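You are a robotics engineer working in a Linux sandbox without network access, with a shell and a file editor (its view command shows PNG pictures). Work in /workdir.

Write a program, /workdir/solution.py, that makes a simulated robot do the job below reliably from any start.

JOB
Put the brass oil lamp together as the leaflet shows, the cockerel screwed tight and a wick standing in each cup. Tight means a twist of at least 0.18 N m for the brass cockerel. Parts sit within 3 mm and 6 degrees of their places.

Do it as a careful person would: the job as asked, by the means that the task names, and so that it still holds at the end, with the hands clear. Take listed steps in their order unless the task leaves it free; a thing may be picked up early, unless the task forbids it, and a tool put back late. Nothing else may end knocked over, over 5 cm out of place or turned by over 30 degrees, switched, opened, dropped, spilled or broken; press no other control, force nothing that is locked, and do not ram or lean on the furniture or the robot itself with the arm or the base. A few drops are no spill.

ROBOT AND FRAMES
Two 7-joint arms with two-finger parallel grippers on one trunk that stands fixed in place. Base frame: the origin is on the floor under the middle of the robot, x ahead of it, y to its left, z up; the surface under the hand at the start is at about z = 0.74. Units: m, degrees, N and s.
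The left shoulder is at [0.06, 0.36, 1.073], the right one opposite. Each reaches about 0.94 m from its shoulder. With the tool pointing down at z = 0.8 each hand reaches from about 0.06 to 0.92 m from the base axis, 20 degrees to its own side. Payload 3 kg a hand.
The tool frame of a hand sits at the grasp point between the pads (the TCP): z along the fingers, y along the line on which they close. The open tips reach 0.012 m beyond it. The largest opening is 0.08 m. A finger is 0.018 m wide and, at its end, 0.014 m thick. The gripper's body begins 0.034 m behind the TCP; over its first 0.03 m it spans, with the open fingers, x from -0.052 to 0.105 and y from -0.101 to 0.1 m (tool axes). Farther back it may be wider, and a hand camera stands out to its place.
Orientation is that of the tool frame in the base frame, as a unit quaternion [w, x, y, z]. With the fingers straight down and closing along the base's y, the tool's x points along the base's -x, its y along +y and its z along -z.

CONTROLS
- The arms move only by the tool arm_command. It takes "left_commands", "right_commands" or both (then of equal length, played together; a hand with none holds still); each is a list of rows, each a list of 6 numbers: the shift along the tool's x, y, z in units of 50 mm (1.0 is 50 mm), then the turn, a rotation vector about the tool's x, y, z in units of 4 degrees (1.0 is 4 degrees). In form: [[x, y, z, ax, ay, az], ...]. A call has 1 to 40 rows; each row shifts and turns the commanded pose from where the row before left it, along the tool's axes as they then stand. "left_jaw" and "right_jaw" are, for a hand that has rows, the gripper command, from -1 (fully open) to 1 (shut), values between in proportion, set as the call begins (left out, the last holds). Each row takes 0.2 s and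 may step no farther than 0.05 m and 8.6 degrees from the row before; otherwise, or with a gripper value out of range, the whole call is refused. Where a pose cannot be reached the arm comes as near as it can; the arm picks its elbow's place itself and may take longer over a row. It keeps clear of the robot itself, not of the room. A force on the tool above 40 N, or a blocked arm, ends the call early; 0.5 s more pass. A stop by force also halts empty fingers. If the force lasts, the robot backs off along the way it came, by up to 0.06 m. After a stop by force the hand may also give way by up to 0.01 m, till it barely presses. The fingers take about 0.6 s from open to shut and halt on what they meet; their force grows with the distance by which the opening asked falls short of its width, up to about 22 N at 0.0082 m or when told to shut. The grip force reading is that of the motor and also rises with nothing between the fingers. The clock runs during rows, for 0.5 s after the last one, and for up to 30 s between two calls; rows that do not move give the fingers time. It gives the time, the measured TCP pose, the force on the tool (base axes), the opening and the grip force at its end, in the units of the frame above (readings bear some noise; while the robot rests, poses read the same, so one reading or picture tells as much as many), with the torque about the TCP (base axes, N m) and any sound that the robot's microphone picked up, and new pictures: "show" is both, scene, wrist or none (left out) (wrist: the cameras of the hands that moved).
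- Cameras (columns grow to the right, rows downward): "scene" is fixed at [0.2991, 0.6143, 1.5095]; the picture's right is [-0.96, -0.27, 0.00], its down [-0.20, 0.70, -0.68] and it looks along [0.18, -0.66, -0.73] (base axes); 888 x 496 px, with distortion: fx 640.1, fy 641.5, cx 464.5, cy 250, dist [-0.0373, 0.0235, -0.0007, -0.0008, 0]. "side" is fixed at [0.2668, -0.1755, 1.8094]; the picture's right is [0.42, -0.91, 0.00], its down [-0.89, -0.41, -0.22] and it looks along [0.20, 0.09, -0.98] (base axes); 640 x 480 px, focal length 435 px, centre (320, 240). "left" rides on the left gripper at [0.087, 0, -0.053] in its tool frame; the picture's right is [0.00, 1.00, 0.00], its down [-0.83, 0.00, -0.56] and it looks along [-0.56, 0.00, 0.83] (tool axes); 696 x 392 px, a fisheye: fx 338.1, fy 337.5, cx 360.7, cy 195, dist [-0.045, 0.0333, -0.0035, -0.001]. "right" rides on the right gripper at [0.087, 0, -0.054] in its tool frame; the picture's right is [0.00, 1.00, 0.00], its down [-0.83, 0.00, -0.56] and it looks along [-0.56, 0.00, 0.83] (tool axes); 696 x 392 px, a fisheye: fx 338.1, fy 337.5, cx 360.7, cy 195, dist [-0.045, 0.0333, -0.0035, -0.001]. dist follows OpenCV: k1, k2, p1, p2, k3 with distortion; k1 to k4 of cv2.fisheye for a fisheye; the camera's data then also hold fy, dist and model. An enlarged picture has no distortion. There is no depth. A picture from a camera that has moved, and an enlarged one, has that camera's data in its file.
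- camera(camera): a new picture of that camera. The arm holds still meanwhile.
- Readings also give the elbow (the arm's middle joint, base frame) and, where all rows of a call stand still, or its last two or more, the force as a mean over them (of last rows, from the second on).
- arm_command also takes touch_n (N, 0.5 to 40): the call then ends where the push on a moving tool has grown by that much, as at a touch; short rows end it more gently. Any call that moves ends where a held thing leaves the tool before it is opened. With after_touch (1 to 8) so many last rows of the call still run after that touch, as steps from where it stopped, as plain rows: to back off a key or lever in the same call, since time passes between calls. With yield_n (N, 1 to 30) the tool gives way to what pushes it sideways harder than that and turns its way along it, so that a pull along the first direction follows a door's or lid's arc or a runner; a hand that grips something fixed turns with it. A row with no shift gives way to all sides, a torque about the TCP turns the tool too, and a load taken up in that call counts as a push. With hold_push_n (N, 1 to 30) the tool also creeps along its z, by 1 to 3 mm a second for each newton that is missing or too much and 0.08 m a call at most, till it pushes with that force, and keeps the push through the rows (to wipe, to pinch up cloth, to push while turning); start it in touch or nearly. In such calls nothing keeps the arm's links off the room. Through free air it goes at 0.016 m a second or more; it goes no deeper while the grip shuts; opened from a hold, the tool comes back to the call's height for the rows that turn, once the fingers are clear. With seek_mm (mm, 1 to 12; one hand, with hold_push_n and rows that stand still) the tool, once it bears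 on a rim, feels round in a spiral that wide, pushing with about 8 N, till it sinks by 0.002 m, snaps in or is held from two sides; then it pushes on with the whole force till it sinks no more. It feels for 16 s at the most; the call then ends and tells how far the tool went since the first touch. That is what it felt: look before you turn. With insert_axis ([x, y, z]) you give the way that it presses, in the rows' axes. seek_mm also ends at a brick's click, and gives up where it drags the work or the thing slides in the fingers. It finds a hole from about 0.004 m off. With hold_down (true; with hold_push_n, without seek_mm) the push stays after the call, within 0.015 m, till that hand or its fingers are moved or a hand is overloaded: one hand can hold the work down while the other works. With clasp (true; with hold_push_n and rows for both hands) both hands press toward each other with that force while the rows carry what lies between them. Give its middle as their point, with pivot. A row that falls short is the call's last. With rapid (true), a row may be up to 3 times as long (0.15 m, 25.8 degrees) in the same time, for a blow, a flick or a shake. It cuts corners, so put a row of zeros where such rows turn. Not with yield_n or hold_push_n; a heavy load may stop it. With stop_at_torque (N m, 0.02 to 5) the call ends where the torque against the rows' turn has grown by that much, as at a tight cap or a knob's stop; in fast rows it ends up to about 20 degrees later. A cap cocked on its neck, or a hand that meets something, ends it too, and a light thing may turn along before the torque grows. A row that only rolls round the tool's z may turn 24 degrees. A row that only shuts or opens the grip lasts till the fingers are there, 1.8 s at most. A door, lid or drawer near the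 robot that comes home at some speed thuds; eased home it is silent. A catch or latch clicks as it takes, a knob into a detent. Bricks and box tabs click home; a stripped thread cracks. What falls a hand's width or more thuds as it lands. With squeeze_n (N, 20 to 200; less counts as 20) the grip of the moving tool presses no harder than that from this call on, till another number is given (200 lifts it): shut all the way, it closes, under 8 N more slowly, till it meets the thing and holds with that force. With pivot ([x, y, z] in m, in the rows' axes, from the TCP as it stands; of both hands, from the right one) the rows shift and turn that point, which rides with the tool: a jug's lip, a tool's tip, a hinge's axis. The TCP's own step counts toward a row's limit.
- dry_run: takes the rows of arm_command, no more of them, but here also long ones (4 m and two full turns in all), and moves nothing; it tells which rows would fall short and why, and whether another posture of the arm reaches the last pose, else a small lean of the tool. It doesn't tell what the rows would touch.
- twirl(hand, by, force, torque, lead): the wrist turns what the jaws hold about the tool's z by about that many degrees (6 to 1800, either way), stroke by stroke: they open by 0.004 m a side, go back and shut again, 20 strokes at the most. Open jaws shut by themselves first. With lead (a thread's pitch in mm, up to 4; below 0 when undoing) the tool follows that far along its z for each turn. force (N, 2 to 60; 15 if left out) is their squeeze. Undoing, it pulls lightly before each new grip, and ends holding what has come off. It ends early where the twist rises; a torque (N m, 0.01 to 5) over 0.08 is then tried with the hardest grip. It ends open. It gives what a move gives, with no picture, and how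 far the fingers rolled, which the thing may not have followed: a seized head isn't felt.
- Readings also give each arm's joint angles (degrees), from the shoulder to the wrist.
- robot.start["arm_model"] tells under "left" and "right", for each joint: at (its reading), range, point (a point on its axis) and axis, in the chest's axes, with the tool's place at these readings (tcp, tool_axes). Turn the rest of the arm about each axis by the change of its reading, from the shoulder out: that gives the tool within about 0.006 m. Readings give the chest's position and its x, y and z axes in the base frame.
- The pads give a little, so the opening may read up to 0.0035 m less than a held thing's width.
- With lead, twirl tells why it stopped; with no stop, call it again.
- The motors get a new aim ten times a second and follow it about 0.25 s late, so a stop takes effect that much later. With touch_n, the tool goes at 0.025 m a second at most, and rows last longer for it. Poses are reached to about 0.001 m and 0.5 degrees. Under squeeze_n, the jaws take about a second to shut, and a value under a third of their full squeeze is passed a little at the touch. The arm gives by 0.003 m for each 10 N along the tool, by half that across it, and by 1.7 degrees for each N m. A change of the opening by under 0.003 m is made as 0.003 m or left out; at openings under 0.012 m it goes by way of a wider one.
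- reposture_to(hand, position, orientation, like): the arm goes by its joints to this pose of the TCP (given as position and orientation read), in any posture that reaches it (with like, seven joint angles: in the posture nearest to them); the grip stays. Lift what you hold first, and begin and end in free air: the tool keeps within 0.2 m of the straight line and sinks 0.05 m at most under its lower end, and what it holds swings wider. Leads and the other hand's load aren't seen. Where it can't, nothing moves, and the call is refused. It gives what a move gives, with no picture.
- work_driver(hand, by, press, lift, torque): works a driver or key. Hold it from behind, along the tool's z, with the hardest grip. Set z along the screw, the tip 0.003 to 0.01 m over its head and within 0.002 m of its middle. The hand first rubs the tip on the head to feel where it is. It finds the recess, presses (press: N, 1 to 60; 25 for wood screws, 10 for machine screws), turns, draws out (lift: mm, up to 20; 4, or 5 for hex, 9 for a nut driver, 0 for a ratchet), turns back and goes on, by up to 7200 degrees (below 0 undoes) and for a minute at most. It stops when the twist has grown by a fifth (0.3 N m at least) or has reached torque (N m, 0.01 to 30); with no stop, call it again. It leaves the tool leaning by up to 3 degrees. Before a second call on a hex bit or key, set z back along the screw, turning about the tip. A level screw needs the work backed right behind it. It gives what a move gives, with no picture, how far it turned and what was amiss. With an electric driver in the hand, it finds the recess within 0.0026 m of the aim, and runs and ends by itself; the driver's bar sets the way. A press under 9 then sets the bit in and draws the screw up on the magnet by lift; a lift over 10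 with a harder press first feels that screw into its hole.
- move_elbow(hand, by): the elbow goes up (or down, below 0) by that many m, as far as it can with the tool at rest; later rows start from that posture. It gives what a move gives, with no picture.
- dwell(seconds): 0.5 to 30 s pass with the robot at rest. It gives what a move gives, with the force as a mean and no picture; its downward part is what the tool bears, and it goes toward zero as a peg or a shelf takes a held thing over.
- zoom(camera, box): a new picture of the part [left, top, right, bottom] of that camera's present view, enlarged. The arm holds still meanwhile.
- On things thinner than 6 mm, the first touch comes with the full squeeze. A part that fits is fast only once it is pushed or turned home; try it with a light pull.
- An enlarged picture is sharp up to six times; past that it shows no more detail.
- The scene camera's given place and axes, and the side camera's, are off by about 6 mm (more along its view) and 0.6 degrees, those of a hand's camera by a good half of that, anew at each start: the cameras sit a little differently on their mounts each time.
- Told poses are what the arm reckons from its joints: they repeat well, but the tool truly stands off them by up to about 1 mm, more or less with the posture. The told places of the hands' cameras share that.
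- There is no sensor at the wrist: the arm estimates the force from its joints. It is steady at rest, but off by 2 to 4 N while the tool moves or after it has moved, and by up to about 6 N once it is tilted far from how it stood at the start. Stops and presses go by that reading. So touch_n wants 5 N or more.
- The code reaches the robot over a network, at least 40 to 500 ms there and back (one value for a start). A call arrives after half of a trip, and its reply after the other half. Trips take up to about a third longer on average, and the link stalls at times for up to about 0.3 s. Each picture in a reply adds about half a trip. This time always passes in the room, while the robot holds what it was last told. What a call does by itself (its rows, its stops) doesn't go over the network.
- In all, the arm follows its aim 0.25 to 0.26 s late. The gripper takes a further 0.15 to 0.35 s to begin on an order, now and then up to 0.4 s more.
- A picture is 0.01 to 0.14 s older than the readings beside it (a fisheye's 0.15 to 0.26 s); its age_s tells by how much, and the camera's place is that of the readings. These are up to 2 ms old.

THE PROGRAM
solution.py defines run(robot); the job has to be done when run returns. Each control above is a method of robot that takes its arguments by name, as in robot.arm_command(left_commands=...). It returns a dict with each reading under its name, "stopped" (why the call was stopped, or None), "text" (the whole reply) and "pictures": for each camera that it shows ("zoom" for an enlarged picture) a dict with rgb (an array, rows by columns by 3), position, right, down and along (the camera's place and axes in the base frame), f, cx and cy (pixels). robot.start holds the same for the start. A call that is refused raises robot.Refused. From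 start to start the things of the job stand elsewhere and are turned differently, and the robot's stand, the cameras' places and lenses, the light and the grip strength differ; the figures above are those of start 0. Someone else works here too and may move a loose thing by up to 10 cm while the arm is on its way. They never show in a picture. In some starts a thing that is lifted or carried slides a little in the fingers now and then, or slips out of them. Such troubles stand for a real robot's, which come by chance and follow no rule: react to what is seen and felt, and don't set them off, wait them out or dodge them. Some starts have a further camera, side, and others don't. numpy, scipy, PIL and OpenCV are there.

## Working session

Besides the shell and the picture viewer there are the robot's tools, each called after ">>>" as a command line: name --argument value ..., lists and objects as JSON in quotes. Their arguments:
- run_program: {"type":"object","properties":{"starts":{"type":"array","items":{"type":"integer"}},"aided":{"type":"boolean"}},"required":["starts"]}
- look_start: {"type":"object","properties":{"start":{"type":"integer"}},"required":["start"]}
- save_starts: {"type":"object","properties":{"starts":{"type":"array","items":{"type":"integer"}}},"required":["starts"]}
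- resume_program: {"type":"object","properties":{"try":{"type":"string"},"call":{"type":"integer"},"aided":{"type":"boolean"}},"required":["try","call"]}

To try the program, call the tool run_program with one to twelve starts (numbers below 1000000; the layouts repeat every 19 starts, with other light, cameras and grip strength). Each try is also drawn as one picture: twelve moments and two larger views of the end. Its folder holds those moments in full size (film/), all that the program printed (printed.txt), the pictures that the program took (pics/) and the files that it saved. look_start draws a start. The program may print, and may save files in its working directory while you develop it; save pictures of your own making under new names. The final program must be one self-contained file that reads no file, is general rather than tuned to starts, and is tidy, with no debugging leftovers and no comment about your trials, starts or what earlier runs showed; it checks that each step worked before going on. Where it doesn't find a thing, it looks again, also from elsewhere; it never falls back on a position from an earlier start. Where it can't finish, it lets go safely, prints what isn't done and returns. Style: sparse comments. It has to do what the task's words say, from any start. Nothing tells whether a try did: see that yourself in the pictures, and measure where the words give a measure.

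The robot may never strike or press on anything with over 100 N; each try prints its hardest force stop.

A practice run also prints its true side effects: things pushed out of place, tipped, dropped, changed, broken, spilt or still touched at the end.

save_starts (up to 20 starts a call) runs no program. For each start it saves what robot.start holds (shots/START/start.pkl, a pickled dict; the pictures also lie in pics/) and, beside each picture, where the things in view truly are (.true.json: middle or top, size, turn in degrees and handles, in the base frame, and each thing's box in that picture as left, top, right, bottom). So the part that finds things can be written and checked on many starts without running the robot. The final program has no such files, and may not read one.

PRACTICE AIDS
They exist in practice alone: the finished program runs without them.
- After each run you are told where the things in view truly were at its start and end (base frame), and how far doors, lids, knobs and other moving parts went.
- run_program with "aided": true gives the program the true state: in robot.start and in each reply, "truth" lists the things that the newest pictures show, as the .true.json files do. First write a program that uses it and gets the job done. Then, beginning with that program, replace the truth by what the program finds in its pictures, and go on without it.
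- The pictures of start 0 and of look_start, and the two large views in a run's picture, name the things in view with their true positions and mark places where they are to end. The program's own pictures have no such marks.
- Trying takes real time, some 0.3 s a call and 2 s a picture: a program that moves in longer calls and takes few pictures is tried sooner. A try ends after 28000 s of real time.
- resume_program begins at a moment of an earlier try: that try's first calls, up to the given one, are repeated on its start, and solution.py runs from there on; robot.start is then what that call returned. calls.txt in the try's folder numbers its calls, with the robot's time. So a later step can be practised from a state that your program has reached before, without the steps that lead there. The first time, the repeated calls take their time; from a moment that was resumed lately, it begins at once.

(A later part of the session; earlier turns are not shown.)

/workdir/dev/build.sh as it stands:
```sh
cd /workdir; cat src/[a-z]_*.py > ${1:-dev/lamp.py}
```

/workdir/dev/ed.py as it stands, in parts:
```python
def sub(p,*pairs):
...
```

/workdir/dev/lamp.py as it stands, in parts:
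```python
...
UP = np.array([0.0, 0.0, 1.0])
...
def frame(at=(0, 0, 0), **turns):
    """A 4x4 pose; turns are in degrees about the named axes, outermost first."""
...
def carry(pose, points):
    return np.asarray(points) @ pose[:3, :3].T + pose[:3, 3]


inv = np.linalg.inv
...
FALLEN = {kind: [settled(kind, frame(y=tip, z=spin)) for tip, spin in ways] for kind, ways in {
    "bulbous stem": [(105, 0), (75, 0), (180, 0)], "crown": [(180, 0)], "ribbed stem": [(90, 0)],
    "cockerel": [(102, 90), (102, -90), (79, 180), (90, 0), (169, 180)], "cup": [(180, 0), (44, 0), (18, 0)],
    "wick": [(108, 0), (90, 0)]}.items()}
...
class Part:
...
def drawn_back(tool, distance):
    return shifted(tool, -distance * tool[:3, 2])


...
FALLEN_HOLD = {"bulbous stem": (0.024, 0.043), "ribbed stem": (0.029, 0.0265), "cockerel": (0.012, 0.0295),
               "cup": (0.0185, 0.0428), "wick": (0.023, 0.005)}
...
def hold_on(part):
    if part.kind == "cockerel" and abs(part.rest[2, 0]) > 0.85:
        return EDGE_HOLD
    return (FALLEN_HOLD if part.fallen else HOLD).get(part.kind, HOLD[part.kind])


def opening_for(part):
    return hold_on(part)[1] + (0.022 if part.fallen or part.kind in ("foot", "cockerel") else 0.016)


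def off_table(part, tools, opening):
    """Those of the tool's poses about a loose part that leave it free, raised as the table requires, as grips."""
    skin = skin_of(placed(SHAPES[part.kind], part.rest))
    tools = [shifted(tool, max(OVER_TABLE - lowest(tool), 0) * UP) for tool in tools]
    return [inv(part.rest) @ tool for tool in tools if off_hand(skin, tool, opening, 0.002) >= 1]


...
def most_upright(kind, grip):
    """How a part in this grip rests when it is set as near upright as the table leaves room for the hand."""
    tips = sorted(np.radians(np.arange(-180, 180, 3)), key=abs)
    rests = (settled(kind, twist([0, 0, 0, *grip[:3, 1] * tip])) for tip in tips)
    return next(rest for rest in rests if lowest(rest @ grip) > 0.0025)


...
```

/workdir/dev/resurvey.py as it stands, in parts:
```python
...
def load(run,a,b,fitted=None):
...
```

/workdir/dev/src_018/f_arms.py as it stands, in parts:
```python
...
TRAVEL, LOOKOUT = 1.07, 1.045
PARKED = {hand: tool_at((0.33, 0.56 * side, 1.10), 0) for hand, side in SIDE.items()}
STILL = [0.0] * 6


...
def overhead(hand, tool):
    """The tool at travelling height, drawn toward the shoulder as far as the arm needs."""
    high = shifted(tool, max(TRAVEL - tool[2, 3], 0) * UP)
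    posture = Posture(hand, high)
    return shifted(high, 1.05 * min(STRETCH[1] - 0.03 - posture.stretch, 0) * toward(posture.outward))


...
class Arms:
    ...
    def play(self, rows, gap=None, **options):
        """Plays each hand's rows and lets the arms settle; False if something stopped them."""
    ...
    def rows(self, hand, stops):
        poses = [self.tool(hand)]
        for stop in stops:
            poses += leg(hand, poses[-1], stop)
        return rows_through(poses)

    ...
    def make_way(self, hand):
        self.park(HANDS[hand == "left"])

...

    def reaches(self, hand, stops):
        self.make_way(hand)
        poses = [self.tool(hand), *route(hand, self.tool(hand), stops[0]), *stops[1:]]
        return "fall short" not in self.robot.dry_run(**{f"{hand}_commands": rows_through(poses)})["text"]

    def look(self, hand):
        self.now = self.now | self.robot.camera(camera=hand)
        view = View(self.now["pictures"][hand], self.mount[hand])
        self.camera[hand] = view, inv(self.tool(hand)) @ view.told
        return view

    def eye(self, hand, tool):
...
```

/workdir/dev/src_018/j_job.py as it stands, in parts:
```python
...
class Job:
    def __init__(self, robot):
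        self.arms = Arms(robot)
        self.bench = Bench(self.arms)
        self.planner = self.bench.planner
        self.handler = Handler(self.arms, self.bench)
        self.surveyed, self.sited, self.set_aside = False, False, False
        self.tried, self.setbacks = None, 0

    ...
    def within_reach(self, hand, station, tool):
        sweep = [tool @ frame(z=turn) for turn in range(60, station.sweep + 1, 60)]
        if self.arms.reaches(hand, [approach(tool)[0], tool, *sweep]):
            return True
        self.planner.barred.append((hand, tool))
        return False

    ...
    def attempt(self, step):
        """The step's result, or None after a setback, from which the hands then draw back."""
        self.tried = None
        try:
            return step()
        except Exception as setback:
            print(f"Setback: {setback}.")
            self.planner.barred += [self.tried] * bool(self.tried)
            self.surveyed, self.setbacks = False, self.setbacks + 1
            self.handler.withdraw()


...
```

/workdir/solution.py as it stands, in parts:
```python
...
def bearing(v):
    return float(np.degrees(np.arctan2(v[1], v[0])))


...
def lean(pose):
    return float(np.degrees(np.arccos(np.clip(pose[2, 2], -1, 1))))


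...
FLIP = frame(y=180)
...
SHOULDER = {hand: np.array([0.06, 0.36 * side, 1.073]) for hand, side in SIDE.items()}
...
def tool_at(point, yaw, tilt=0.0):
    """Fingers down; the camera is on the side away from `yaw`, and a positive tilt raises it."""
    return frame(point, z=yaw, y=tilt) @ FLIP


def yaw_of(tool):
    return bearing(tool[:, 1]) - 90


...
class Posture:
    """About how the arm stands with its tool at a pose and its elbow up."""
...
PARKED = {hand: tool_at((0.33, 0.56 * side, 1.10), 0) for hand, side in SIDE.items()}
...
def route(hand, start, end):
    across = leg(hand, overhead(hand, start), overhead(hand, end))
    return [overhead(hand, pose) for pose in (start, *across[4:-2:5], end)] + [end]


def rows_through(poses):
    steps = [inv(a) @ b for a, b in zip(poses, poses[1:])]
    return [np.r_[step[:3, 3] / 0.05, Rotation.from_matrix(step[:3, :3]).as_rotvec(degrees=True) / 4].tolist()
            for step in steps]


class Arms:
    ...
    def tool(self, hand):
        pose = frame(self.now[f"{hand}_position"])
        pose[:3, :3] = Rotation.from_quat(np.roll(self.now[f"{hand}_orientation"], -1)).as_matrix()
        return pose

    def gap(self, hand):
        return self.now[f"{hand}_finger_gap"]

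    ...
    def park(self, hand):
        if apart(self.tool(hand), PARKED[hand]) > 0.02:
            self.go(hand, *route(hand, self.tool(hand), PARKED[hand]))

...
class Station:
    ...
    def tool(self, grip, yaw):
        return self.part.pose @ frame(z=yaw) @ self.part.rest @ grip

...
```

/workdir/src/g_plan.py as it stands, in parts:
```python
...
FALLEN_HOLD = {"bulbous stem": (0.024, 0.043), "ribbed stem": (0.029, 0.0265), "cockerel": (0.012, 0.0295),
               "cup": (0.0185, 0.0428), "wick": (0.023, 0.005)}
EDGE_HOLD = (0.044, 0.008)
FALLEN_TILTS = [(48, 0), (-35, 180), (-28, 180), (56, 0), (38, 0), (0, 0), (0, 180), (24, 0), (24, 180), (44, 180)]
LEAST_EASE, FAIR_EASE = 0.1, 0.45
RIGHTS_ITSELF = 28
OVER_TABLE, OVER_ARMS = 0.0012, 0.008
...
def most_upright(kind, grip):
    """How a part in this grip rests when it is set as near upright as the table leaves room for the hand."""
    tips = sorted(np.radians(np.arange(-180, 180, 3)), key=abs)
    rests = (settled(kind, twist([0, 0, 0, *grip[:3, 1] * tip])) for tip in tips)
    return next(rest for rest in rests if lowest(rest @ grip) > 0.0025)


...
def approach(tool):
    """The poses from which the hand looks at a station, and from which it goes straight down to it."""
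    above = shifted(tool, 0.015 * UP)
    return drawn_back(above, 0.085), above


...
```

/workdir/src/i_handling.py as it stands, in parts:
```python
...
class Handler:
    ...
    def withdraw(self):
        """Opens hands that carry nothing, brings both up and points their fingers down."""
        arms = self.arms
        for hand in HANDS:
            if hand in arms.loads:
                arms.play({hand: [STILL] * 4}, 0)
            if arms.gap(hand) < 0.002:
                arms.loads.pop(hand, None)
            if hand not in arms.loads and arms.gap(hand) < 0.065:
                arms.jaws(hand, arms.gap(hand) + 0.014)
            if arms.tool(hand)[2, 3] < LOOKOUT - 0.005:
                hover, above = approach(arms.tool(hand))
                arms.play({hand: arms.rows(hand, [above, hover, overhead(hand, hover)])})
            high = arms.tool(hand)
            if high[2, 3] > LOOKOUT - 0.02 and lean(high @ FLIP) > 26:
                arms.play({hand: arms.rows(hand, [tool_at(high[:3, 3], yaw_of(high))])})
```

>>> run_program --starts '[98,65,67,68,91]' --aided true

```text
start 98: the program ran to its end; ended at 112 s after 40 calls; force stops 0; side effects: none; picture: runs/019_start98/film.png
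truly, at the start (base frame, m): lamp foot middle [0.438, -0.034, 0.831], turned -5.0 degrees; bulbous stem middle [0.49, -0.22, 0.768], turned -86.0 degrees; five-armed crown middle [0.629, 0.169, 0.751], turned -102.0 degrees; ribbed stem middle [0.356, 0.14, 0.761], turned 49.0 degrees; oil cup middle [0.696, 0.015, 0.751], turned 160.0 degrees; cotton wick middle [0.407, -0.311, 0.757], turned 163.0 degrees; oil cup middle [0.593, -0.244, 0.751], turned 84.0 degrees; cotton wick middle [0.554, -0.005, 0.757], turned 28.0 degrees; oil cup middle [0.628, -0.038, 0.751], turned 92.0 degrees; cotton wick middle [0.678, -0.132, 0.757], turned 148.0 degrees; oil cup middle [0.561, -0.129, 0.751], turned -144.0 degrees; cotton wick middle [0.512, -0.292, 0.757], turned 5.0 degrees; oil cup middle [0.35, -0.165, 0.751], turned 57.0 degrees; cotton wick middle [0.655, -0.233, 0.757], turned -28.0 degrees; brass cockerel middle [0.435, 0.161, 0.774], turned -164.0 degrees; biscuit middle [0.509, -0.439, 0.756], turned -90.0 degrees
truly, at the end (base frame, m): lamp foot middle [0.438, -0.034, 0.831], turned -5.0 degrees; bulbous stem middle [0.49, -0.22, 0.768], turned -86.0 degrees; five-armed crown middle [0.629, 0.169, 0.751], turned -102.0 degrees; ribbed stem middle [0.356, 0.14, 0.761], turned 49.0 degrees; oil cup middle [0.696, 0.015, 0.751], turned 160.0 degrees; cotton wick middle [0.407, -0.311, 0.757], turned 163.0 degrees; oil cup middle [0.593, -0.244, 0.751], turned 84.0 degrees; cotton wick middle [0.554, -0.005, 0.757], turned 28.0 degrees; oil cup middle [0.628, -0.038, 0.751], turned 92.0 degrees; cotton wick middle [0.678, -0.132, 0.757], turned 148.0 degrees; oil cup middle [0.561, -0.129, 0.751], turned -144.0 degrees; cotton wick middle [0.512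, -0.292, 0.757], turned 5.0 degrees; oil cup middle [0.35, -0.165, 0.751], turned 57.0 degrees; cotton wick middle [0.655, -0.233, 0.757], turned -28.0 degrees; brass cockerel middle [0.435, 0.161, 0.774], turned -164.0 degrees; red box left front ear middle [0.407, -0.613, 0.741], turned to -0.0 degrees (shut 90.0, open 0.0)
truly, parts that move: red box left front ear turns from 90 (shut) to 0 (open) degrees: -0 at the start, -0 to -0 on the way, -0 at the end
As As As Bs Bs Bs Cs Cs Cs Es Es Es bs bs bs cs cs cs
FAILED 40 calls 111.6 s

start 65: the program ran to its end; ended at 1748 s after 943 calls; force stops 0; side effects: none; picture: runs/019_start65/film.png
truly, at the start (base frame, m): lamp foot middle [0.682, -0.021, 0.831], turned 6.0 degrees; bulbous stem middle [0.476, 0.209, 0.768], turned 32.0 degrees; five-armed crown middle [0.667, 0.198, 0.751], turned 34.0 degrees; ribbed stem middle [0.461, -0.054, 0.761], turned -97.0 degrees; oil cup middle [0.532, -0.092, 0.751], turned 60.0 degrees; cotton wick middle [0.631, -0.125, 0.757], turned -83.0 degrees; oil cup middle [0.631, -0.185, 0.751], turned 110.0 degrees; cotton wick middle [0.708, -0.319, 0.757], turned -7.0 degrees; oil cup middle [0.431, 0.1, 0.751], turned -153.0 degrees; cotton wick middle [0.554, -0.34, 0.757], turned 177.0 degrees; oil cup middle [0.546, -0.013, 0.751], turned 174.0 degrees; cotton wick middle [0.687, -0.139, 0.757], turned 76.0 degrees; oil cup middle [0.785, -0.222, 0.751], turned -168.0 degrees; cotton wick middle [0.398, -0.314, 0.757], turned 42.0 degrees; brass cockerel middle [0.414, 0.322, 0.774], turned 18.0 degrees; biscuit middle [0.559, -0.439, 0.756], turned -90.0 degrees
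truly, at the end (base frame, m): lamp foot middle [0.682, -0.021, 0.831], turned 6.0 degrees; bulbous stem middle [0.476, 0.209, 0.768], turned 32.0 degrees; five-armed crown middle [0.667, 0.198, 0.751], turned 34.0 degrees; ribbed stem middle [0.461, -0.054, 0.761], turned -97.0 degrees; oil cup middle [0.532, -0.092, 0.751], turned 60.0 degrees; cotton wick middle [0.388, -0.025, 0.757], turned 122.0 degrees; oil cup middle [0.631, -0.185, 0.751], turned 110.0 degrees; cotton wick middle [0.708, -0.319, 0.757], turned -7.0 degrees; oil cup middle [0.431, 0.1, 0.751], turned -153.0 degrees; cotton wick middle [0.554, -0.34, 0.757], turned 177.0 degrees; oil cup middle [0.546, -0.013, 0.751], turned 174.0 degrees; cotton wick middle [0.454, 0.003, 0.757], turned 44.0 degrees; oil cup middle [0.785, -0.222, 0.751], turned -168.0 degrees; cotton wick middle [0.398, -0.314, 0.757], turned 42.0 degrees; brass cockerel middle [0.414, 0.322, 0.774], turned 18.0 degrees; red box left front ear middle [0.457, -0.613, 0.741], turned to -0.0 degrees (shut 90.0, open 0.0)
truly, parts that move: red box left front ear turns from 90 (shut) to 0 (open) degrees: -0 at the start, -0 to -0 on the way, -0 at the end
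Setback: the fingers did not close on the wick.
Setback: the wick has moved.
Setback: the fingers did not close on the wick.
Setback: something is in the way of the wick.
Setback: the fingers did not close on the wick.
Setback: the fingers did not close on the wick.
Setback: the right arm fell short.
A! A+ A+ B+ B+ B+ C+ C+ C+ E+ E+ E+ b! b! b! c+ c+ c+
FAILED 943 calls 1748.0 s

start 67: the program ran to its end; ended at 1972 s after 890 calls; force stops 0; side effects: lamp wick2 is still touched; picture: runs/019_start67/film.png
truly, at the start (base frame, m): lamp foot middle [0.637, 0.024, 0.831], turned 87.0 degrees; bulbous stem middle [0.497, -0.093, 0.768], turned 149.0 degrees; five-armed crown middle [0.673, 0.238, 0.751], turned -27.0 degrees; ribbed stem middle [0.532, 0.238, 0.761], turned -150.0 degrees; oil cup middle [0.506, -0.25, 0.751], turned -150.0 degrees; cotton wick middle [0.773, -0.156, 0.757], turned -160.0 degrees; oil cup middle [0.446, 0.069, 0.751], turned -62.0 degrees; cotton wick middle [0.495, -0.182, 0.757], turned -115.0 degrees; oil cup middle [0.833, 0.007, 0.751], turned 4.0 degrees; cotton wick middle [0.516, 0.006, 0.757], turned -164.0 degrees; oil cup middle [0.839, -0.075, 0.751], turned 144.0 degrees; cotton wick middle [0.798, 0.06, 0.757], turned 44.0 degrees; oil cup middle [0.623, -0.095, 0.751], turned 160.0 degrees; cotton wick middle [0.563, -0.212, 0.757], turned -98.0 degrees; brass cockerel middle [0.472, 0.378, 0.774], turned 156.0 degrees; pittu tube middle [0.735, 0.43, 0.802], turned 90.0 degrees
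truly, at the end (base frame, m): lamp foot middle [0.637, 0.024, 0.831], turned 87.0 degrees; bulbous stem middle [0.497, -0.093, 0.768], turned 149.0 degrees; five-armed crown middle [0.673, 0.238, 0.751], turned -27.0 degrees; ribbed stem middle [0.532, 0.238, 0.761], turned -150.0 degrees; oil cup middle [0.506, -0.25, 0.751], turned -150.0 degrees; cotton wick middle [0.773, -0.156, 0.757], turned -160.0 degrees; oil cup middle [0.446, 0.069, 0.751], turned -62.0 degrees; cotton wick middle [0.495, -0.182, 0.757], turned -115.0 degrees; oil cup middle [0.833, 0.007, 0.751], turned 4.0 degrees; cotton wick middle [0.359, -0.011, 0.985], turned 102.0 degrees; oil cup middle [0.839, -0.075, 0.751], turned 144.0 degrees; cotton wick middle [0.798, 0.06, 0.757], turned 44.0 degrees; oil cup middle [0.623, -0.095, 0.751], turned 160.0 degrees; cotton wick middle [0.563, -0.212, 0.757], turned -98.0 degrees; brass cockerel middle [0.472, 0.378, 0.774], turned 156.0 degrees; red box inner wall middle [0.451, -0.67, 0.741], turned to 0.0 degrees (shut 90.0, open 0.0)
truly, parts that move: red box inner wall turns from 90 (shut) to 0 (open) degrees: 0 at the start, 0 to 0 on the way, 0 at the end
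Setback: the left arm fell short.
Setback: there is no room to set the wick down.
Setback: there is no room to set the wick down.
Setback: there is no room to set the wick down.
Setback: there is no room to set the wick down.
Setback: there is no room to set the wick down.
Setback: there is no room to set the wick down.
Setback: there is no room to set the wick down.
Setback: there is no room to set the wick down.
Setback: there is no room to set the wick down.
Setback: there is no room to set the wick down.
Setback: there is no room to set the wick down.
Setback: there is no room to set the wick down.
Setback: there is no room to set the wick down.
Setback: there is no room to set the wick down.
Setback: there is no room to set the wick down.
Setback: there is no room to set the wick down.
Setback: there is no room to set the wick down.
Setback: there is no room to set the wick down.
Setback: there is no room to set the wick down.
Setback: there is no room to set the wick down.
Setback: there is no room to set the wick down.
Setback: there is no room to set the wick down.
Setback: there is no room to set the wick down.
Setback: there is no room to set the wick down.
Setback: there is no room to set the wick down.
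Setback: there is no room to set the wick down.
Setback: there is no room to set the wick down.
Setback: there is no room to set the wick down.
Setback: there is no room to set the wick down.
Setback: there is no room to set the wick down.
Setback: there is no room to set the wick down.
Setback: there is no room to set the wick down.
Setback: there is no room to set the wick down.
Setback: there is no room to set the wick down.
Setback: there is no room to set the wick down.
Setback: there is no room to set the wick down.
Setback: there is no room to set the wick down.
Setback: there is no room to set the wick down.
Setback: there is no room to set the wick down.
^^^^^^^^^^^^^^^^^^^^^^^^^^^^^
SystemExit: too many setbacks

FAILED 890 calls 1971.9 s

start 68: the program ran to its end; ended at 1144 s after 720 calls; force stops 1, the hardest at 40 N; side effects: none; picture: runs/019_start68/film.png
truly, at the start (base frame, m): lamp foot middle [0.639, 0.124, 0.831], turned 88.0 degrees; bulbous stem middle [0.572, -0.013, 0.768], turned -17.0 degrees; five-armed crown middle [0.606, 0.32, 0.751], turned -167.0 degrees; ribbed stem middle [0.481, 0.188, 0.761], turned -163.0 degrees; oil cup middle [0.701, -0.016, 0.751], turned -167.0 degrees; cotton wick middle [0.704, -0.186, 0.757], turned -64.0 degrees; oil cup middle [0.513, 0.085, 0.751], turned 67.0 degrees; cotton wick middle [0.441, -0.009, 0.757], turned -96.0 degrees; oil cup middle [0.772, -0.167, 0.751], turned -104.0 degrees; cotton wick middle [0.681, -0.069, 0.757], turned 162.0 degrees; oil cup middle [0.778, 0.044, 0.751], turned -168.0 degrees; cotton wick middle [0.62, -0.22, 0.757], turned 0.0 degrees; oil cup middle [0.606, -0.118, 0.751], turned -65.0 degrees; cotton wick middle [0.806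, -0.071, 0.757], turned 13.0 degrees; brass cockerel middle [0.764, 0.168, 0.774], turned 82.0 degrees; sieve disc middle [0.555, 0.48, 0.752], turned 90.0 degrees
truly, at the end (base frame, m): lamp foot middle [0.639, 0.124, 0.831], turned 88.0 degrees; bulbous stem middle [0.572, -0.013, 0.768], turned -17.0 degrees; five-armed crown middle [0.606, 0.32, 0.751], turned -167.0 degrees; ribbed stem middle [0.481, 0.188, 0.761], turned -163.0 degrees; oil cup middle [0.701, -0.016, 0.751], turned -167.0 degrees; cotton wick middle [0.704, -0.186, 0.757], turned -64.0 degrees; oil cup middle [0.513, 0.085, 0.751], turned 67.0 degrees; cotton wick middle [0.443, 0.006, 0.757], turned 90.0 degrees; oil cup middle [0.772, -0.167, 0.751], turned -104.0 degrees; cotton wick middle [0.681, -0.069, 0.757], turned 162.0 degrees; oil cup middle [0.778, 0.044, 0.751], turned -168.0 degrees; cotton wick middle [0.62, -0.22, 0.757], turned 0.0 degrees; oil cup middle [0.606, -0.118, 0.751], turned -65.0 degrees; cotton wick middle [0.806, -0.071, 0.757], turned 13.0 degrees; brass cockerel middle [0.764, 0.168, 0.774], turned 82.0 degrees; red box inner wall middle [0.451, -0.62, 0.741], turned to 0.0 degrees (shut 90.0, open 0.0)
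truly, parts that move: red box left front ear turns from 90 (shut) to 0 (open) degrees: -0 at the start, -0 to -0 on the way, -0 at the end; red box inner wall turns from 90 (shut) to 0 (open) degrees: 0 at the start, 0 to 0 on the way, 0 at the end
Setback: the fingers did not close on the wick.
Setback: the fingers did not close on the wick.
A+ A+ A+ B+ B+ B+ C+ C+ C+ E+ E+ E+ b! b! b9+ c+ c+ c+
FAILED 720 calls 1143.5 s

start 91: the program ran to its end; ended at 1413 s after 773 calls; force stops 0; side effects: none; picture: runs/019_start91/film.png
truly, at the start (base frame, m): lamp foot middle [0.603, 0.151, 0.831], turned 93.0 degrees; bulbous stem middle [0.451, 0.135, 0.768], turned 25.0 degrees; five-armed crown middle [0.785, 0.235, 0.751], turned -96.0 degrees; ribbed stem middle [0.565, 0.263, 0.761], turned -34.0 degrees; oil cup middle [0.56, -0.293, 0.751], turned -109.0 degrees; cotton wick middle [0.505, 0.059, 0.757], turned 112.0 degrees; oil cup middle [0.452, -0.076, 0.751], turned 35.0 degrees; cotton wick middle [0.581, -0.165, 0.757], turned 83.0 degrees; oil cup middle [0.49, -0.155, 0.751], turned 47.0 degrees; cotton wick middle [0.917, -0.217, 0.757], turned 179.0 degrees; oil cup middle [0.792, -0.007, 0.751], turned -95.0 degrees; cotton wick middle [0.771, -0.121, 0.757], turned 56.0 degrees; oil cup middle [0.671, -0.191, 0.751], turned 18.0 degrees; cotton wick middle [0.881, -0.233, 0.757], turned 85.0 degrees; brass cockerel middle [0.591, -0.056, 0.774], turned -124.0 degrees; sieve disc middle [0.555, 0.38, 0.752], turned 90.0 degrees
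truly, at the end (base frame, m): lamp foot middle [0.603, 0.151, 0.831], turned 93.0 degrees; bulbous stem middle [0.451, 0.135, 0.768], turned 25.0 degrees; five-armed crown middle [0.785, 0.235, 0.751], turned -96.0 degrees; ribbed stem middle [0.565, 0.263, 0.761], turned -34.0 degrees; oil cup middle [0.56, -0.293, 0.751], turned -109.0 degrees; cotton wick middle [0.446, 0.008, 0.757], turned -105.0 degrees; oil cup middle [0.452, -0.076, 0.751], turned 35.0 degrees; cotton wick middle [0.581, -0.165, 0.757], turned 83.0 degrees; oil cup middle [0.49, -0.155, 0.751], turned 47.0 degrees; cotton wick middle [0.917, -0.217, 0.757], turned 179.0 degrees; oil cup middle [0.792, -0.007, 0.751], turned -95.0 degrees; cotton wick middle [0.771, -0.121, 0.757], turned 56.0 degrees; oil cup middle [0.671, -0.191, 0.751], turned 18.0 degrees; cotton wick middle [0.881, -0.233, 0.757], turned 85.0 degrees; brass cockerel middle [0.591, -0.056, 0.774], turned -124.0 degrees; red box left front ear middle [0.507, -0.613, 0.741], turned to -0.0 degrees (shut 90.0, open 0.0)
truly, parts that move: red box left front ear turns from 90 (shut) to 0 (open) degrees: -0 at the start, -0 to -0 on the way, -0 at the end
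Setback: the fingers did not close on the wick.
Setback: stopped in row 3 (left hand): the held thing left the tool; the commanded pose is now the measured one.
Setback: the fingers did not close on the wick.
Setback: the fingers did not close on the wick.
A+ A+ A+ B! B+ B+ C+ C+ C+ E+ E+ E+ b! b! b! c+ c+ c+
FAILED 773 calls 1412.4 s
```

```bash
cd /workdir; grep -h 'LAB res' runs/019_start67/log.txt | awk '{printf $NF" "}'; echo; n=$(grep -n 'arm fell short' runs/019_start67/log.txt | head -1 | cut -d: -f1); sed -n "$((n-14)),$((n+10))p" runs/019_start67/log.txt | cut -c1-230; echo; n=$(grep -n 'arm fell short' runs/019_start65/log.txt | head -1 | cut -d: -f1); sed -n "$((n-12)),$((n+5))p" runs/019_start65/log.txt | cut -c1-230; echo; for s in 65 67 68 91; do grep -A12 'LAB try [Cc]' runs/019_start$s/log.txt | grep 'load wick' | awk '{printf "%s %s %s %s %s %s %s| ", $8,$9,$10,$12,$13,$15,$16}'; echo; done | cut -c1-420
```

```text
B+ c+ 
[116 220s]    stand -> [ 0.444 -0.003] 0.2s
[117 220s]    TRUTH new cotton wick [0.442, -0.002, 0.757] tilt 0 [0.74, 0.774]
[117 220s]    fit wick s=0.98 d(-1.7 0.2) turn 0.0 err(-0.1 -0.6 0.0) tilt0 0.1s
[117 220s]    close_look -> wick r0.02 from 1.00/0 (0.444,-0.003) 0.98/0 err(-0.1 -0.6 0.0) tilt0 0.1s
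[117 220s] LAB res c+
[119 220s] take wick left ease 1.02 (0.442 -0.003 0.772 y-60 t-28) -> place None (0.435 -0.000 0.752 y-180 t56)
[121 228s]    elbow left [0.081, 0.429, 1.3921] 
[123 231s]    fit wick s=0.92 d(-1.0 -0.1) turn 0.0 err(-1.0 -0.7 0.0) tilt0 0.1s
[123 231s]    close_look -> wick r0.012 from 1.00/0 (0.442,-0.003) 0.92/0 err(-1.0 -0.7 0.0) tilt0 0.1s
[125 233s]    still_there -> wick s=0.90 d(0.8 0.6 -0.4) 0.1s
[127 237s]    grasp -> gap 0.0048 off(0.1 0.1 0.5) grip 30.4 0.1s
[130 246s]    elbow left [-0.2071, 0.197, 1.1651] 
[132 248s]    TRUTH new cotton wick [0.379, 0.0, 0.813] tilt 84 [0.802, 0.824]
[132 248s]    load wick True took d(-0.2 0.3 0.2) sw 0.0 err(17.0 -0.2 8.4) tilt84 | s=0.58 d(-0.2 0.3 0.2) sw 0.0 | s=0.81 d(1.9 0.3 -2.4) sw 1.6
[133 250s] SETBACK the left arm fell short
[136 254s]    dry left hand would fall short: row 1, 2, 3, 4 (row 1: joint 1 at its end (1 is at the shoulder); short by 0.142 m and 0.0 degrees; another posture of the arm reaches the last pose)
[137 254s]    dry left hand would fall short: row 1, 2, 3 (row 1: joint 1 at its end (1 is at the shoulder); short by 0.142 m and 0.0 degrees; another posture of the arm reaches the last pose)
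[138 254s]    dry left hand would fall short: row 1, 2, 3, 4 (row 1: joint 1 at its end (1 is at the shoulder); short by 0.142 m and 0.0 degrees; another posture of the arm reaches the last pose)
[139 254s]    dry left hand would fall short: row 1, 2, 3, 4 (row 1: joint 1 at its end (1 is at the shoulder); short by 0.142 m and 0.0 degrees; another posture of the arm reaches the last pose)
[140 254s]    dry left hand would fall short: row 1, 2, 3 (row 1: joint 1 at its end (1 is at the shoulder); short by 0.142 m and 0.0 degrees; another posture of the arm reaches the last pose)
[141 254s]    dry left hand would fall short: row 1, 2, 3, 4 (row 1: joint 1 at its end (1 is at the shoulder); short by 0.142 m and 0.0 degrees; another posture of the arm reaches the last pose)
[142 254s]    dry left hand would fall short: row 1, 2, 3 (row 1: joint 1 at its end (1 is at the shoulder); short by 0.142 m and 0.0 degrees; another posture of the arm reaches the last pose)
[143 254s]    dry left hand would fall short: row 1, 2, 3 (row 1: joint 1 at its end (1 is at the shoulder); short by 0.142 m and 0.0 degrees; another posture of the arm reaches the last pose)
[144 254s]    dry left hand would fall short: row 1, 2, 3 (row 1: joint 1 at its end (1 is at the shoulder); short by 0.142 m and 0.0 degrees; another posture of the arm reaches the last pose)
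[145 254s]    dry left hand would fall short: row 1, 2, 3 (row 1: joint 1 at its end (1 is at the shoulder); short by 0.142 m and 0.0 degrees; another posture of the arm reaches the last pose)

[851 1582s]    load wick True took d(-0.4 0.2 0.3) sw 0.0 err(8.5 15.5 12.4) tilt82 | s=0.80 d(-0.4 0.2 0.3) sw 0.0 | s=0.88 d(0.7 0.2 -1.0) sw 1.0
[853 1586s]    lower -> off(0.1 0.1 0.0) F [1.2, -0.2, 0.4] gap 0.0045 0.0s
[855 1589s]    stand -> [ 0.39 -0.03] 0.2s
[856 1589s]    TRUTH new cotton wick [0.389, -0.035, 0.746] tilt 108 [0.731, 0.762]
[856 1589s]    fit wick/84 s=0.59 d(-4.2 -9.5) turn -1.6 err(-2.9 -4.2 9.0) tilt108 1.5s
[856 1589s]    fit wick s=0.38 d(-11.8 -10.1) turn 0.0 err(-10.5 -4.7 9.0) tilt108 0.0s
[856 1589s]    fit wick/108 s=0.87 d(-1.4 -4.4) turn 0.1 err(-0.1 0.9 9.0) tilt108 1.4s
[856 1589s]    close_look -> wick r0.02 from 1.00/84 (0.390,-0.030) 0.87/108 err(-0.1 0.9 9.0) tilt108 3.0s
[856 1589s] LAB try b
[859 1599s] take wick right ease 0.62 (0.383 -0.044 0.759 y60 t-35) -> place None (0.377 0.003 0.768 y-195 t61)
[862 1606s]    fit wick/108 s=0.93 d(-0.5 -1.3) turn 0.4 err(-0.6 -0.3 9.0) tilt108 1.1s
[862 1606s]    close_look -> wick r0.012 from 1.00/108 (0.389,-0.034) 0.93/108 err(-0.6 -0.3 9.0) tilt108 1.1s
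[863 1609s] SETBACK the right arm fell short
[863 1609s]    grasp failed gap 0.027 off(-22.9 -41.3 86.6) low 88.8
[866 1613s] LAB res b!
[882 1637s]    fit foot s=0.86 d(2.2 1.3) turn 0.0 err(-0.3 -0.3 0.0) tilt0 0.1s
[882 1637s]    find_loose -> missing [] bul:1.10(0.473,0.207) rib:1.10(0.459,-0.055) cup:1.09(0.628,-0.187) cup:1.08(0.783,-0.223) cup:1.06(0.429,0.098) wic:1.04(0.452,0.001) cup:1.03(0.530,-0.094) wic:1.03(0.397,-0.316) wic:0.96(
[885 1644s] take wick left ease 1.20 (0.391 -0.029 0.772 y-60 t-28) -> place None (0.383 -0.043 0.752 y-120 t56)

0.8 0.8) sw err(-8.2 -0.5 tilt27 || 0.9 -0.7) sw err(-2.5 6.2 tilt25 || 0.1 0.1) sw err(-7.7 1.6 tilt27 || 0.1 -0.3) sw err(0.4 7.7 tilt27 || -0.3 1.8) sw err(-8.1 0.7 tilt27 || 0.3 0.3) sw err(-3.9 7.3 tilt27 || 
0.2 3.2) sw err(-7.7 -2.3 tilt27 || 
0.5 3.2) sw err(-7.4 -2.0 tilt27 || -0.5 -0.7) sw err(-5.4 5.2 tilt28 || 0.3 -0.9) sw err(-7.3 1.2 tilt27 || -0.0 -0.0) sw err(-5.9 5.2 tilt27 || 0.8 2.4) sw err(-7.9 -2.5 tilt27 || 0.0 -0.5) sw err(-6.2 5.0 tilt27 || 
0.6 4.3) sw err(-7.9 0.1 tilt27 || 0.3 -0.2) sw err(-3.8 7.0 tilt27 || 0.2 3.3) sw err(-7.9 0.4 tilt27 || 0.6 0.1) sw err(-3.6 6.4 tilt27 || 0.3 3.0) sw err(-7.8 -0.0 tilt27 || 0.1 -0.0) sw err(-4.8 6.9 tilt27 || 
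```

```bash
cd /workdir; python3 - <<'E'
import pickle
d=pickle.load(open('shots/0/start.pkl','rb'))
m=d['arm_model']
for h in ('left','right'):
    print(h,{k:v for k,v in m[h].items() if k not in('joints',)} if isinstance(m[h],dict) else '')
    for j in (m[h].get('joints',[]) if isinstance(m[h],dict) else m[h]): print('  ',j)
print([k for k in d])
E
sed -n 126,136p runs/019_start67/calls.txt; grep -h 'elbow' runs/018_start*/log.txt | awk '{print $4,$5,$6,$7}' | tr -d '[],' | awk '$4<1.3' | sort -k4 -n | head -20
```

```text
left {'at': [29.51, -5.6, 4.54, 128.48, 0.54, 57.21, 33.74], 'range': [[-164.0, 164.0], [-99.0, 99.0], [-164.0, 164.0], [6.0, 174.0], [-164.0, 164.0], [-33.0, 179.0], [-209.0, 119.0]], 'point': [[0.06, 0.36, 0.0], [0.06, 0.36, 0.0], [0.0331, 0.3752, 0.3145], [0.1012, 0.3292, 0.3225], [0.4061, 0.1246, 0.1833], [0.4061, 0.1246, 0.1833], [0.4791, 0.0758, 0.0761]], 'axis': [[0.0, 0.0, -1.0], [0.4926, 0.8703, 0.0], [0.085, -0.0481, -0.9952], [0.5595, 0.8288, 0.0077], [-0.6983, 0.4664, 0.5431], [0.5553, 0.8316, -0.0002], [0.0016, -0.0008, 1.0]], 'slides': [False, False, False, False, False, False, False], 'tcp': [0.479, 0.0759, -0.0239], 'tool_axes': [[-1.0, -0.0002, 0.0016], [-0.0002, 1.0, 0.0008], [-0.0016, 0.0008, -1.0]]}
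right {'at': [-10.31, -19.92, 2.23, 152.22, 1.04, 47.68, -8.98], 'range': [[-164.0, 164.0], [-99.0, 99.0], [-164.0, 164.0], [6.0, 174.0], [-164.0, 164.0], [-33.0, 179.0], [-209.0, 119.0]], 'point': [[0.06, -0.36, 0.0], [0.06, -0.36, 0.0], [-0.0459, -0.3407, 0.2971], [0.0309, -0.3514, 0.3252], [0.3666, -0.4025, 0.1277], [0.3666, -0.4025, 0.1277], [0.4535, -0.4162, 0.0207]], 'axis': [[0.0, 0.0, 1.0], [0.179, 0.9838, 0.0], [-0.3351, 0.061, 0.9402], [0.1429, 0.9897, -0.0133], [0.7306, -0.1145, -0.6732], [0.155, 0.9879, 0.0002], [0.0002, 0.0001, -1.0]], 'slides': [False, False, False, False, False, False, False], 'tcp': [0.4535, -0.4161, -0.0793], 'tool_axes': [[-1.0, -0.0012, -0.0002], [-0.0012, 1.0, 0.0001], [0.0002, 0.0001, -1.0]]}
['stopped', 'text', 'time', 'left_position', 'left_orientation', 'left_ft_force', 'left_moment', 'left_finger_gap', 'left_grip_force', 'left_joint angles', 'left_elbow', 'right_position', 'right_orientation', 'right_ft_force', 'right_moment', 'right_finger_gap', 'right_grip_force', 'right_joint angles', 'right_elbow', 'chest position', 'chest axes', 'pictures', 'arm_model']
126 235.2 s arm_command
127 236.8 s arm_command
128 238.4 s arm_command
129 244.8 s arm_command
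130 245.8 s move_elbow
131 248.4 s arm_command
132 248.7 s zoom
133 249.9 s arm_command
134 251.7 s arm_command
135 253.8 s arm_command
136 254.2 s dry_run
left 0.3292 0.3721 1.2589
right 0.3009 -0.252 1.2651
right 0.3129 -0.2859 1.266
right 0.2668 -0.2021 1.2699
left 0.2792 0.221 1.2711
left 0.2681 0.2069 1.2731
left 0.252 0.19 1.2749
right 0.3079 -0.3101 1.2789
right 0.2891 -0.253 1.2798
left 0.1239 0.1161 1.2809
left 0.2681 0.219 1.2809
right 0.2872 -0.2529 1.2819
right 0.25 -0.198 1.2841
left 0.1602 0.136 1.288
left 0.254 0.2099 1.2889
left 0.2939 0.2891 1.2898
left 0.217 0.1749 1.291
right 0.2751 -0.2501 1.2929
right 0.2871 -0.281 1.294
right 0.2959 -0.315 1.294
```

```bash
cd /workdir; sh dev/build.sh solution.py; cat >> solution.py <<'E'


def run(robot):
    a = Arms(robot); h = 'left'
    def st(tag):
        T = a.tool(h); print(tag, T[:3, 3].round(3), round(yaw_of(T)), round(lean(T @ FLIP)), a.now[h + '_joint angles'], a.now[h + '_elbow'], a.now['time'], a.gap(h), a.now['stopped'])
    st('start')
    T = a.tool(h)
    print(robot.dry_run(left_commands=rows_through([T, *route(h, T, PARKED[h])]))['text'][:300])
    out = Posture(h, T).outward
    goal = tool_at((*T[:2, 3], 1.15), bearing(T[:3, 3] - SHOULDER[h]))
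    q = np.roll(Rotation.from_matrix(goal[:3, :3]).as_quat(), 1)
    try:
        a.now = robot.reposture_to(hand=h, position=goal[:3, 3].tolist(), orientation=q.tolist(), like=[0, 0, 0, 120, 0, 60, 0])
        print(a.now['text'][:200])
    except robot.Refused as e: print('refused', e)
    st('after')
    a.park(h); st('parked')
E
```

```text
(no output)
```

>>> resume_program --try "019_start67" --call 135

```text
start 67: the program ran to its end; ended at 264 s after 3 calls; force stops 0; side effects: lamp wick2 is still touched; picture: runs/020_start67/film.png
truly, at the start (base frame, m): lamp foot middle [0.637, 0.024, 0.831], turned 87.0 degrees; bulbous stem middle [0.497, -0.093, 0.768], turned 149.0 degrees; five-armed crown middle [0.673, 0.238, 0.751], turned -27.0 degrees; ribbed stem middle [0.532, 0.238, 0.761], turned -150.0 degrees; oil cup middle [0.506, -0.25, 0.751], turned -150.0 degrees; cotton wick middle [0.773, -0.156, 0.757], turned -160.0 degrees; oil cup middle [0.446, 0.069, 0.751], turned -62.0 degrees; cotton wick middle [0.495, -0.182, 0.757], turned -115.0 degrees; oil cup middle [0.833, 0.007, 0.751], turned 4.0 degrees; cotton wick middle [0.516, 0.006, 0.757], turned -164.0 degrees; oil cup middle [0.839, -0.075, 0.751], turned 144.0 degrees; cotton wick middle [0.798, 0.06, 0.757], turned 44.0 degrees; oil cup middle [0.623, -0.095, 0.751], turned 160.0 degrees; cotton wick middle [0.563, -0.212, 0.757], turned -98.0 degrees; brass cockerel middle [0.472, 0.378, 0.774], turned 156.0 degrees; pittu tube middle [0.735, 0.43, 0.802], turned 90.0 degrees
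truly, at the end (base frame, m): lamp foot middle [0.637, 0.024, 0.831], turned 87.0 degrees; bulbous stem middle [0.497, -0.093, 0.768], turned 149.0 degrees; five-armed crown middle [0.673, 0.238, 0.751], turned -27.0 degrees; ribbed stem middle [0.532, 0.238, 0.761], turned -150.0 degrees; oil cup middle [0.506, -0.25, 0.751], turned -150.0 degrees; cotton wick middle [0.773, -0.156, 0.757], turned -160.0 degrees; oil cup middle [0.446, 0.069, 0.751], turned -62.0 degrees; cotton wick middle [0.495, -0.182, 0.757], turned -115.0 degrees; oil cup middle [0.833, 0.007, 0.751], turned 4.0 degrees; cotton wick middle [0.321, 0.559, 1.084], turned -1.0 degrees; oil cup middle [0.839, -0.075, 0.751], turned 144.0 degrees; cotton wick middle [0.798, 0.06, 0.757], turned 44.0 degrees; oil cup middle [0.623, -0.095, 0.751], turned 160.0 degrees; cotton wick middle [0.563, -0.212, 0.757], turned -98.0 degrees; brass cockerel middle [0.472, 0.378, 0.774], turned 156.0 degrees; red box inner wall middle [0.451, -0.67, 0.741], turned to 0.0 degrees (shut 90.0, open 0.0)
truly, parts that move: red box inner wall turns from 90 (shut) to 0 (open) degrees: 0 at the start, 0 to 0 on the way, 0 at the end
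start [0.317 0.    0.925] -180 56 [163.6, 62.4, -76.4, 159.1, 35.4, 7.0, -119.4] [-0.195, 0.2021, 1.202] 253.8 0.0048 None
left hand would fall short: row 1, 2, 3, 4, 5, 6, 7 (row 1: joint 1 at its end (1 is at the shoulder); short by 0.142 m and 0.0 degrees; another posture of the arm reaches the last pose)
time: 259.6
left_position: [0.3167, 0.0003, 1.1495]
left_orientation: [0.0, 0.459, 0.888, 0.003]
left_ft_force: [0.0, -2.3, -1.0]
left_moment: [0.16, -0.15, -0.05]
left_finger_gap: 0.0048
left_grip_fo
after [0.317 0.    1.15 ] -55 0 [24.5, -23.6, 26.0, 128.9, 10.3, 73.0, -9.2] [-0.0091, 0.351, 1.3919] 259.6 0.0048 None
parked [0.328 0.559 1.098] 0 0 [-11.8, -43.2, -21.3, 151.0, -15.3, 71.2, -22.3] [-0.103, 0.357, 1.3559] 263.6 0.0048 None
```

```bash
cd /workdir; for s in 68 91; do grep -A14 'LAB try [Cc]' runs/019_start$s/log.txt | grep -E 'LAB try|load wick|lower|grasp' | cut -c1-190 | head -12; done; cat > dev/depth.py <<'E'
import sys; sys.path.insert(0,'/workdir/dev')
from lamp import *
FALLEN_HOLD['wick']=(.013,.018)
for kind in FALLEN_HOLD:
  for rest in FALLEN[kind]:
    part=Part(kind,frame(),rest); out=[]; hold=hold_on(part)[0]
    for tilt,yaw in [(50,0),(56,0),(38,0),(-35,180),(-32,180),(-26,180),(0,0),(24,0),(24,180),(44,180)]:
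        g=off_table(part,[drawn_back(tool_at(carry(rest,hold*UP),yaw,tilt),.004)],opening_for(part))
        if not g: out.append('   --   '); continue
        x,_,z=carry(inv(g[0]),hold*UP)
        out.append(f"{lean(most_upright(kind,g[0])):3.0f} d{min(.009-abs(x),.012-z)*1000:.1f}")
    print(kind[:4],'%3d'%round(lean(rest)),*out,sep='|')
E
OMP_NUM_THREADS=1 python3 dev/depth.py
```

```text
[129 209s] LAB try c
[139 227s]    grasp -> gap 0.0163 off(0.3 0.6 0.8) grip 24.4 0.1s
[143 236s]    load wick True took d(-3.8 0.5 3.2) sw 0.0 err(-7.4 -2.0 1.0) tilt27 | s=0.75 d(-3.8 0.5 3.2) sw 0.0 | s=0.77 d(-6.3 0.6 5.3) sw 0.4
[145 240s]    lower -> off(-0.3 0.3 -0.8) F [5.5, 1.1, 2.0] gap 0.0163 0.0s
[239 385s] LAB try C
[248 399s]    grasp -> gap 0.0166 off(0.3 -0.0 0.4) grip 24.4 0.1s
[252 410s]    load wick True took d(-0.4 -0.5 -0.7) sw 0.0 err(-5.4 5.2 6.3) tilt28 | s=0.68 d(-0.4 -0.5 -0.7) sw 0.0 | s=0.81 d(1.5 -0.5 -1.7) sw 0.2
[254 413s]    lower -> off(0.8 -0.5 0.6) F [-1.6, 0.5, 0.2] gap 0.0166 0.0s
[346 551s] LAB try c
[356 566s]    grasp -> gap 0.0163 off(-0.5 -0.0 0.5) grip 24.1 0.1s
[361 578s]    load wick True took d(1.0 0.3 -0.9) sw 0.0 err(-7.3 1.2 6.4) tilt27 | s=0.87 d(1.0 0.3 -0.9) sw 0.0 | s=0.92 d(-0.5 0.3 -0.1) sw 0.6
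[363 582s]    lower -> off(-0.6 -0.0 1.4) F [-1.8, 1.8, 0.6] gap 0.0163 0.0s
[61 116s] LAB try c
[72 144s]    grasp -> gap 0.0162 off(0.1 0.2 -0.0) grip 33.6 0.1s
[76 155s]    load wick True took d(-4.9 0.6 4.3) sw 0.0 err(-7.9 0.1 0.1) tilt27 | s=0.71 d(-4.9 0.6 4.3) sw 0.0 | s=0.81 d(-6.0 0.6 4.6) sw 0.9
[78 159s]    lower -> off(0.0 -0.1 0.3) F [-1.9, 0.5, 0.3] gap 0.0162 0.0s
[284 516s] LAB try C
[294 536s]    grasp -> gap 0.0165 off(-0.6 -0.4 -0.5) grip 34.0 0.1s
[298 546s]    load wick True took d(-0.1 0.3 -0.2) sw 0.0 err(-3.8 7.0 5.3) tilt27 | s=0.76 d(-0.1 0.3 -0.2) sw 0.0 | s=0.87 d(1.2 0.3 -1.0) sw 0.1
[300 550s]    lower -> off(0.2 0.5 0.6) F [-2.0, -0.2, 1.3] gap 0.0165 0.0s
[321 581s] LAB try c
[332 607s]    grasp -> gap 0.0162 off(0.1 -0.1 0.6) grip 34.4 0.1s
[336 618s]    load wick True took d(-3.7 0.2 3.3) sw 0.0 err(-7.9 0.4 0.8) tilt27 | s=0.51 d(-3.7 0.2 3.3) sw 0.0 | s=0.79 d(-5.7 0.2 3.9) sw 0.6
[338 622s]    lower -> off(0.6 0.6 0.2) F [-0.8, -2.9, 2.6] gap 0.0162 0.0s
bulb|105| 15 d8.0| 12 d8.0| 27 d8.0| 12 d8.0| 12 d8.0| 18 d8.0| 69 d8.0| 42 d8.0| 72 d8.0| 93 d8.0
bulb| 75|  0 d8.0|  0 d8.0|  0 d8.0|  0 d8.0|  0 d8.0|  0 d8.0| 36 d8.0| 12 d8.0| 39 d8.0| 60 d8.0
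bulb|180| 93 d8.0| 87 d8.0|105 d8.0| 90 d8.0| 93 d8.0| 99 d8.0|120 d8.0|117 d8.0|117 d8.0| 99 d8.0
ribb| 90|  0 d8.0|  0 d4.6| 12 d8.0|  0 d6.5|  0 d8.0|  3 d8.0| 51 d8.0| 24 d8.0| 51 d8.0| 81 d8.0
cock|102| 18 d8.0| 12 d6.1| 30 d8.0| 15 d8.0| 18 d8.0| 24 d8.0| 69 d8.0| 42 d8.0| 72 d8.0| 96 d8.0
cock|102| 18 d8.0| 12 d6.1| 30 d8.0| 15 d8.0| 18 d8.0| 24 d8.0| 69 d8.0| 42 d8.0| 72 d8.0| 96 d8.0
cock| 79|  0 d8.0|  0 d8.0|  0 d8.0|  0 d8.0|  0 d8.0|  0 d8.0| 30 d8.0|  6 d8.0| 27 d8.0| 51 d8.0
cock| 90|  0 d8.0|  0 d8.0|  3 d8.0|  0 d8.0|  0 d8.0|  0 d8.0| 42 d8.0| 18 d8.0| 39 d8.0|   --   
cock|169| 84 d8.0| 78 d8.0| 93 d8.0| 81 d8.0| 84 d8.0| 87 d8.0|117 d8.0|105 d8.0|120 d8.0|105 d8.0
cup|180| 93 d1.5| 87 d-3.7|105 d0.5| 90 d-1.7| 93 d0.2| 96 d0.1|123 d2.3|117 d0.1|117 d0.1| 99 d1.0
cup| 44|  0 d8.0|  0 d8.0|  0 d8.0|  0 d8.0|  0 d8.0|  0 d8.0|  9 d8.0|  0 d8.0| 15 d8.0| 33 d8.0
cup| 18|  0 d8.0|  0 d8.0|  0 d8.0|  0 d8.0|  0 d8.0|  0 d8.0|  0 d8.0|  0 d8.0|  0 d8.0|  9 d8.0
wick|108| 24 d4.5| 21 d-0.2| 36 d3.9| 24 d1.8| 27 d3.8| 33 d3.9|117 d6.6| 51 d4.0|114 d4.0|114 d4.1
wick| 90|  9 d5.3|  6 d0.8| 18 d4.8|  9 d2.8| 12 d4.8| 15 d5.0|132 d7.8| 33 d5.1| 63 d5.1|114 d5.0
```

```bash
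cd /workdir; python3 - <<'E'
import sys; sys.path.insert(0,'dev')
from ed import sub
sub('src/g_plan.py',('"wick": (0.023, 0.005)}','"wick": (0.0128, 0.0165)}'),
 ('FALLEN_TILTS = [(48, 0), (-35, 180), (-28, 180), (56, 0), (38, 0),','FALLEN_TILTS = [(50, 0), (-32, 180), (-26, 180), (38, 0),'),
 ('np.arange(-180, 180, 3)','np.arange(-180, 180, 2)'),('RIGHTS_ITSELF = 28','RIGHTS_ITSELF = 29'))
sub('src/f_arms.py',('''STILL = [0.0] * 6
''','''EASY_JOINTS = [0, 0, 0, 120, 0, 60, 0]
STILL = [0.0] * 6
'''),
('''    def reaches(self, hand, stops):
        self.make_way(hand)
        poses = [self.tool(hand), *route(hand, self.tool(hand), stops[0]), *stops[1:]]
        return "fall short" not in self.robot.dry_run(**{f"{hand}_commands": rows_through(poses)})["text"]
''','''    def reaches(self, hand, stops):
        poses = [self.tool(hand), *route(hand, self.tool(hand), stops[0]), *stops[1:]]
        return "fall short" not in self.robot.dry_run(**{f"{hand}_commands": rows_through(poses)})["text"]

    def unwind(self, hand):
        """Gives an arm that has run into a joint's end an easy posture, high over the table."""
        x, y = self.tool(hand)[:2, 3]
        end = overhead(hand, tool_at((x, y, TRAVEL + 0.08), bearing(self.tool(hand)[:3, 3] - SHOULDER[hand])))
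        self.now = self.robot.reposture_to(hand=hand, position=end[:3, 3].tolist(), like=EASY_JOINTS,
                                           orientation=np.roll(Rotation.from_matrix(end[:3, :3]).as_quat(), 1).tolist())
'''))
sub('src/i_handling.py',('''                arms.play({hand: arms.rows(hand, [tool_at(high[:3, 3], yaw_of(high))])})
''','''                arms.play({hand: arms.rows(hand, [tool_at(high[:3, 3], yaw_of(high))])})
            if not arms.reaches(hand, [PARKED[hand]]):
                arms.unwind(hand)
'''))
sub('src/j_job.py',('''        if self.arms.reaches(hand, [approach(tool)[0], tool, *sweep]):''','''        self.arms.make_way(hand)
        if self.arms.reaches(hand, [approach(tool)[0], tool, *sweep]):'''),
('self.tried, self.setbacks = None, 0','self.tried, self.setbacks, self.upset = None, 0, False'),
('''        """The step's result, or None after a setback, from which the hands then draw back."""
        self.tried = None
        try:
            return step()
''','''        """The step's result, or None at a setback, from which the hands draw back before the next step."""
        upset, self.upset, self.tried = self.upset, False, None
        try:
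            if upset:
                self.handler.withdraw()
            return step()
'''),
('''            self.surveyed, self.setbacks = False, self.setbacks + 1
            self.handler.withdraw()
''','''            self.surveyed, self.upset, self.setbacks = False, True, self.setbacks + 1
'''))
E
grep -n 'reaches(' src/*.py dev/mock*.py; grep -n 'def ' dev/mock.py
```

```text
src/f_arms.py:118:    def reaches(self, hand, stops):
src/i_handling.py:269:            if not arms.reaches(hand, [PARKED[hand]]):
src/j_job.py:85:        if self.arms.reaches(hand, [approach(tool)[0], tool, *sweep]):
7:def play(s,v=False,tweak=None,mover=None):
11:    def take(w):
15:    def least(w): return min(job.planner.ease(w.hand,w.source,w.take),job.planner.ease(w.hand,w.goal,w.leave))
16:    def stand(h,leave):
21:    def fit(h,goal,leave):
24:    def move_foot(h,take,spot): out.append(f"<foot {b.lamp.pose[:2,3].round(2)}>{spot[:2].round(2)}>"); b.lamp.pose[:3,3]=spot
25:    def draw_out(h,src,take,shift):
```

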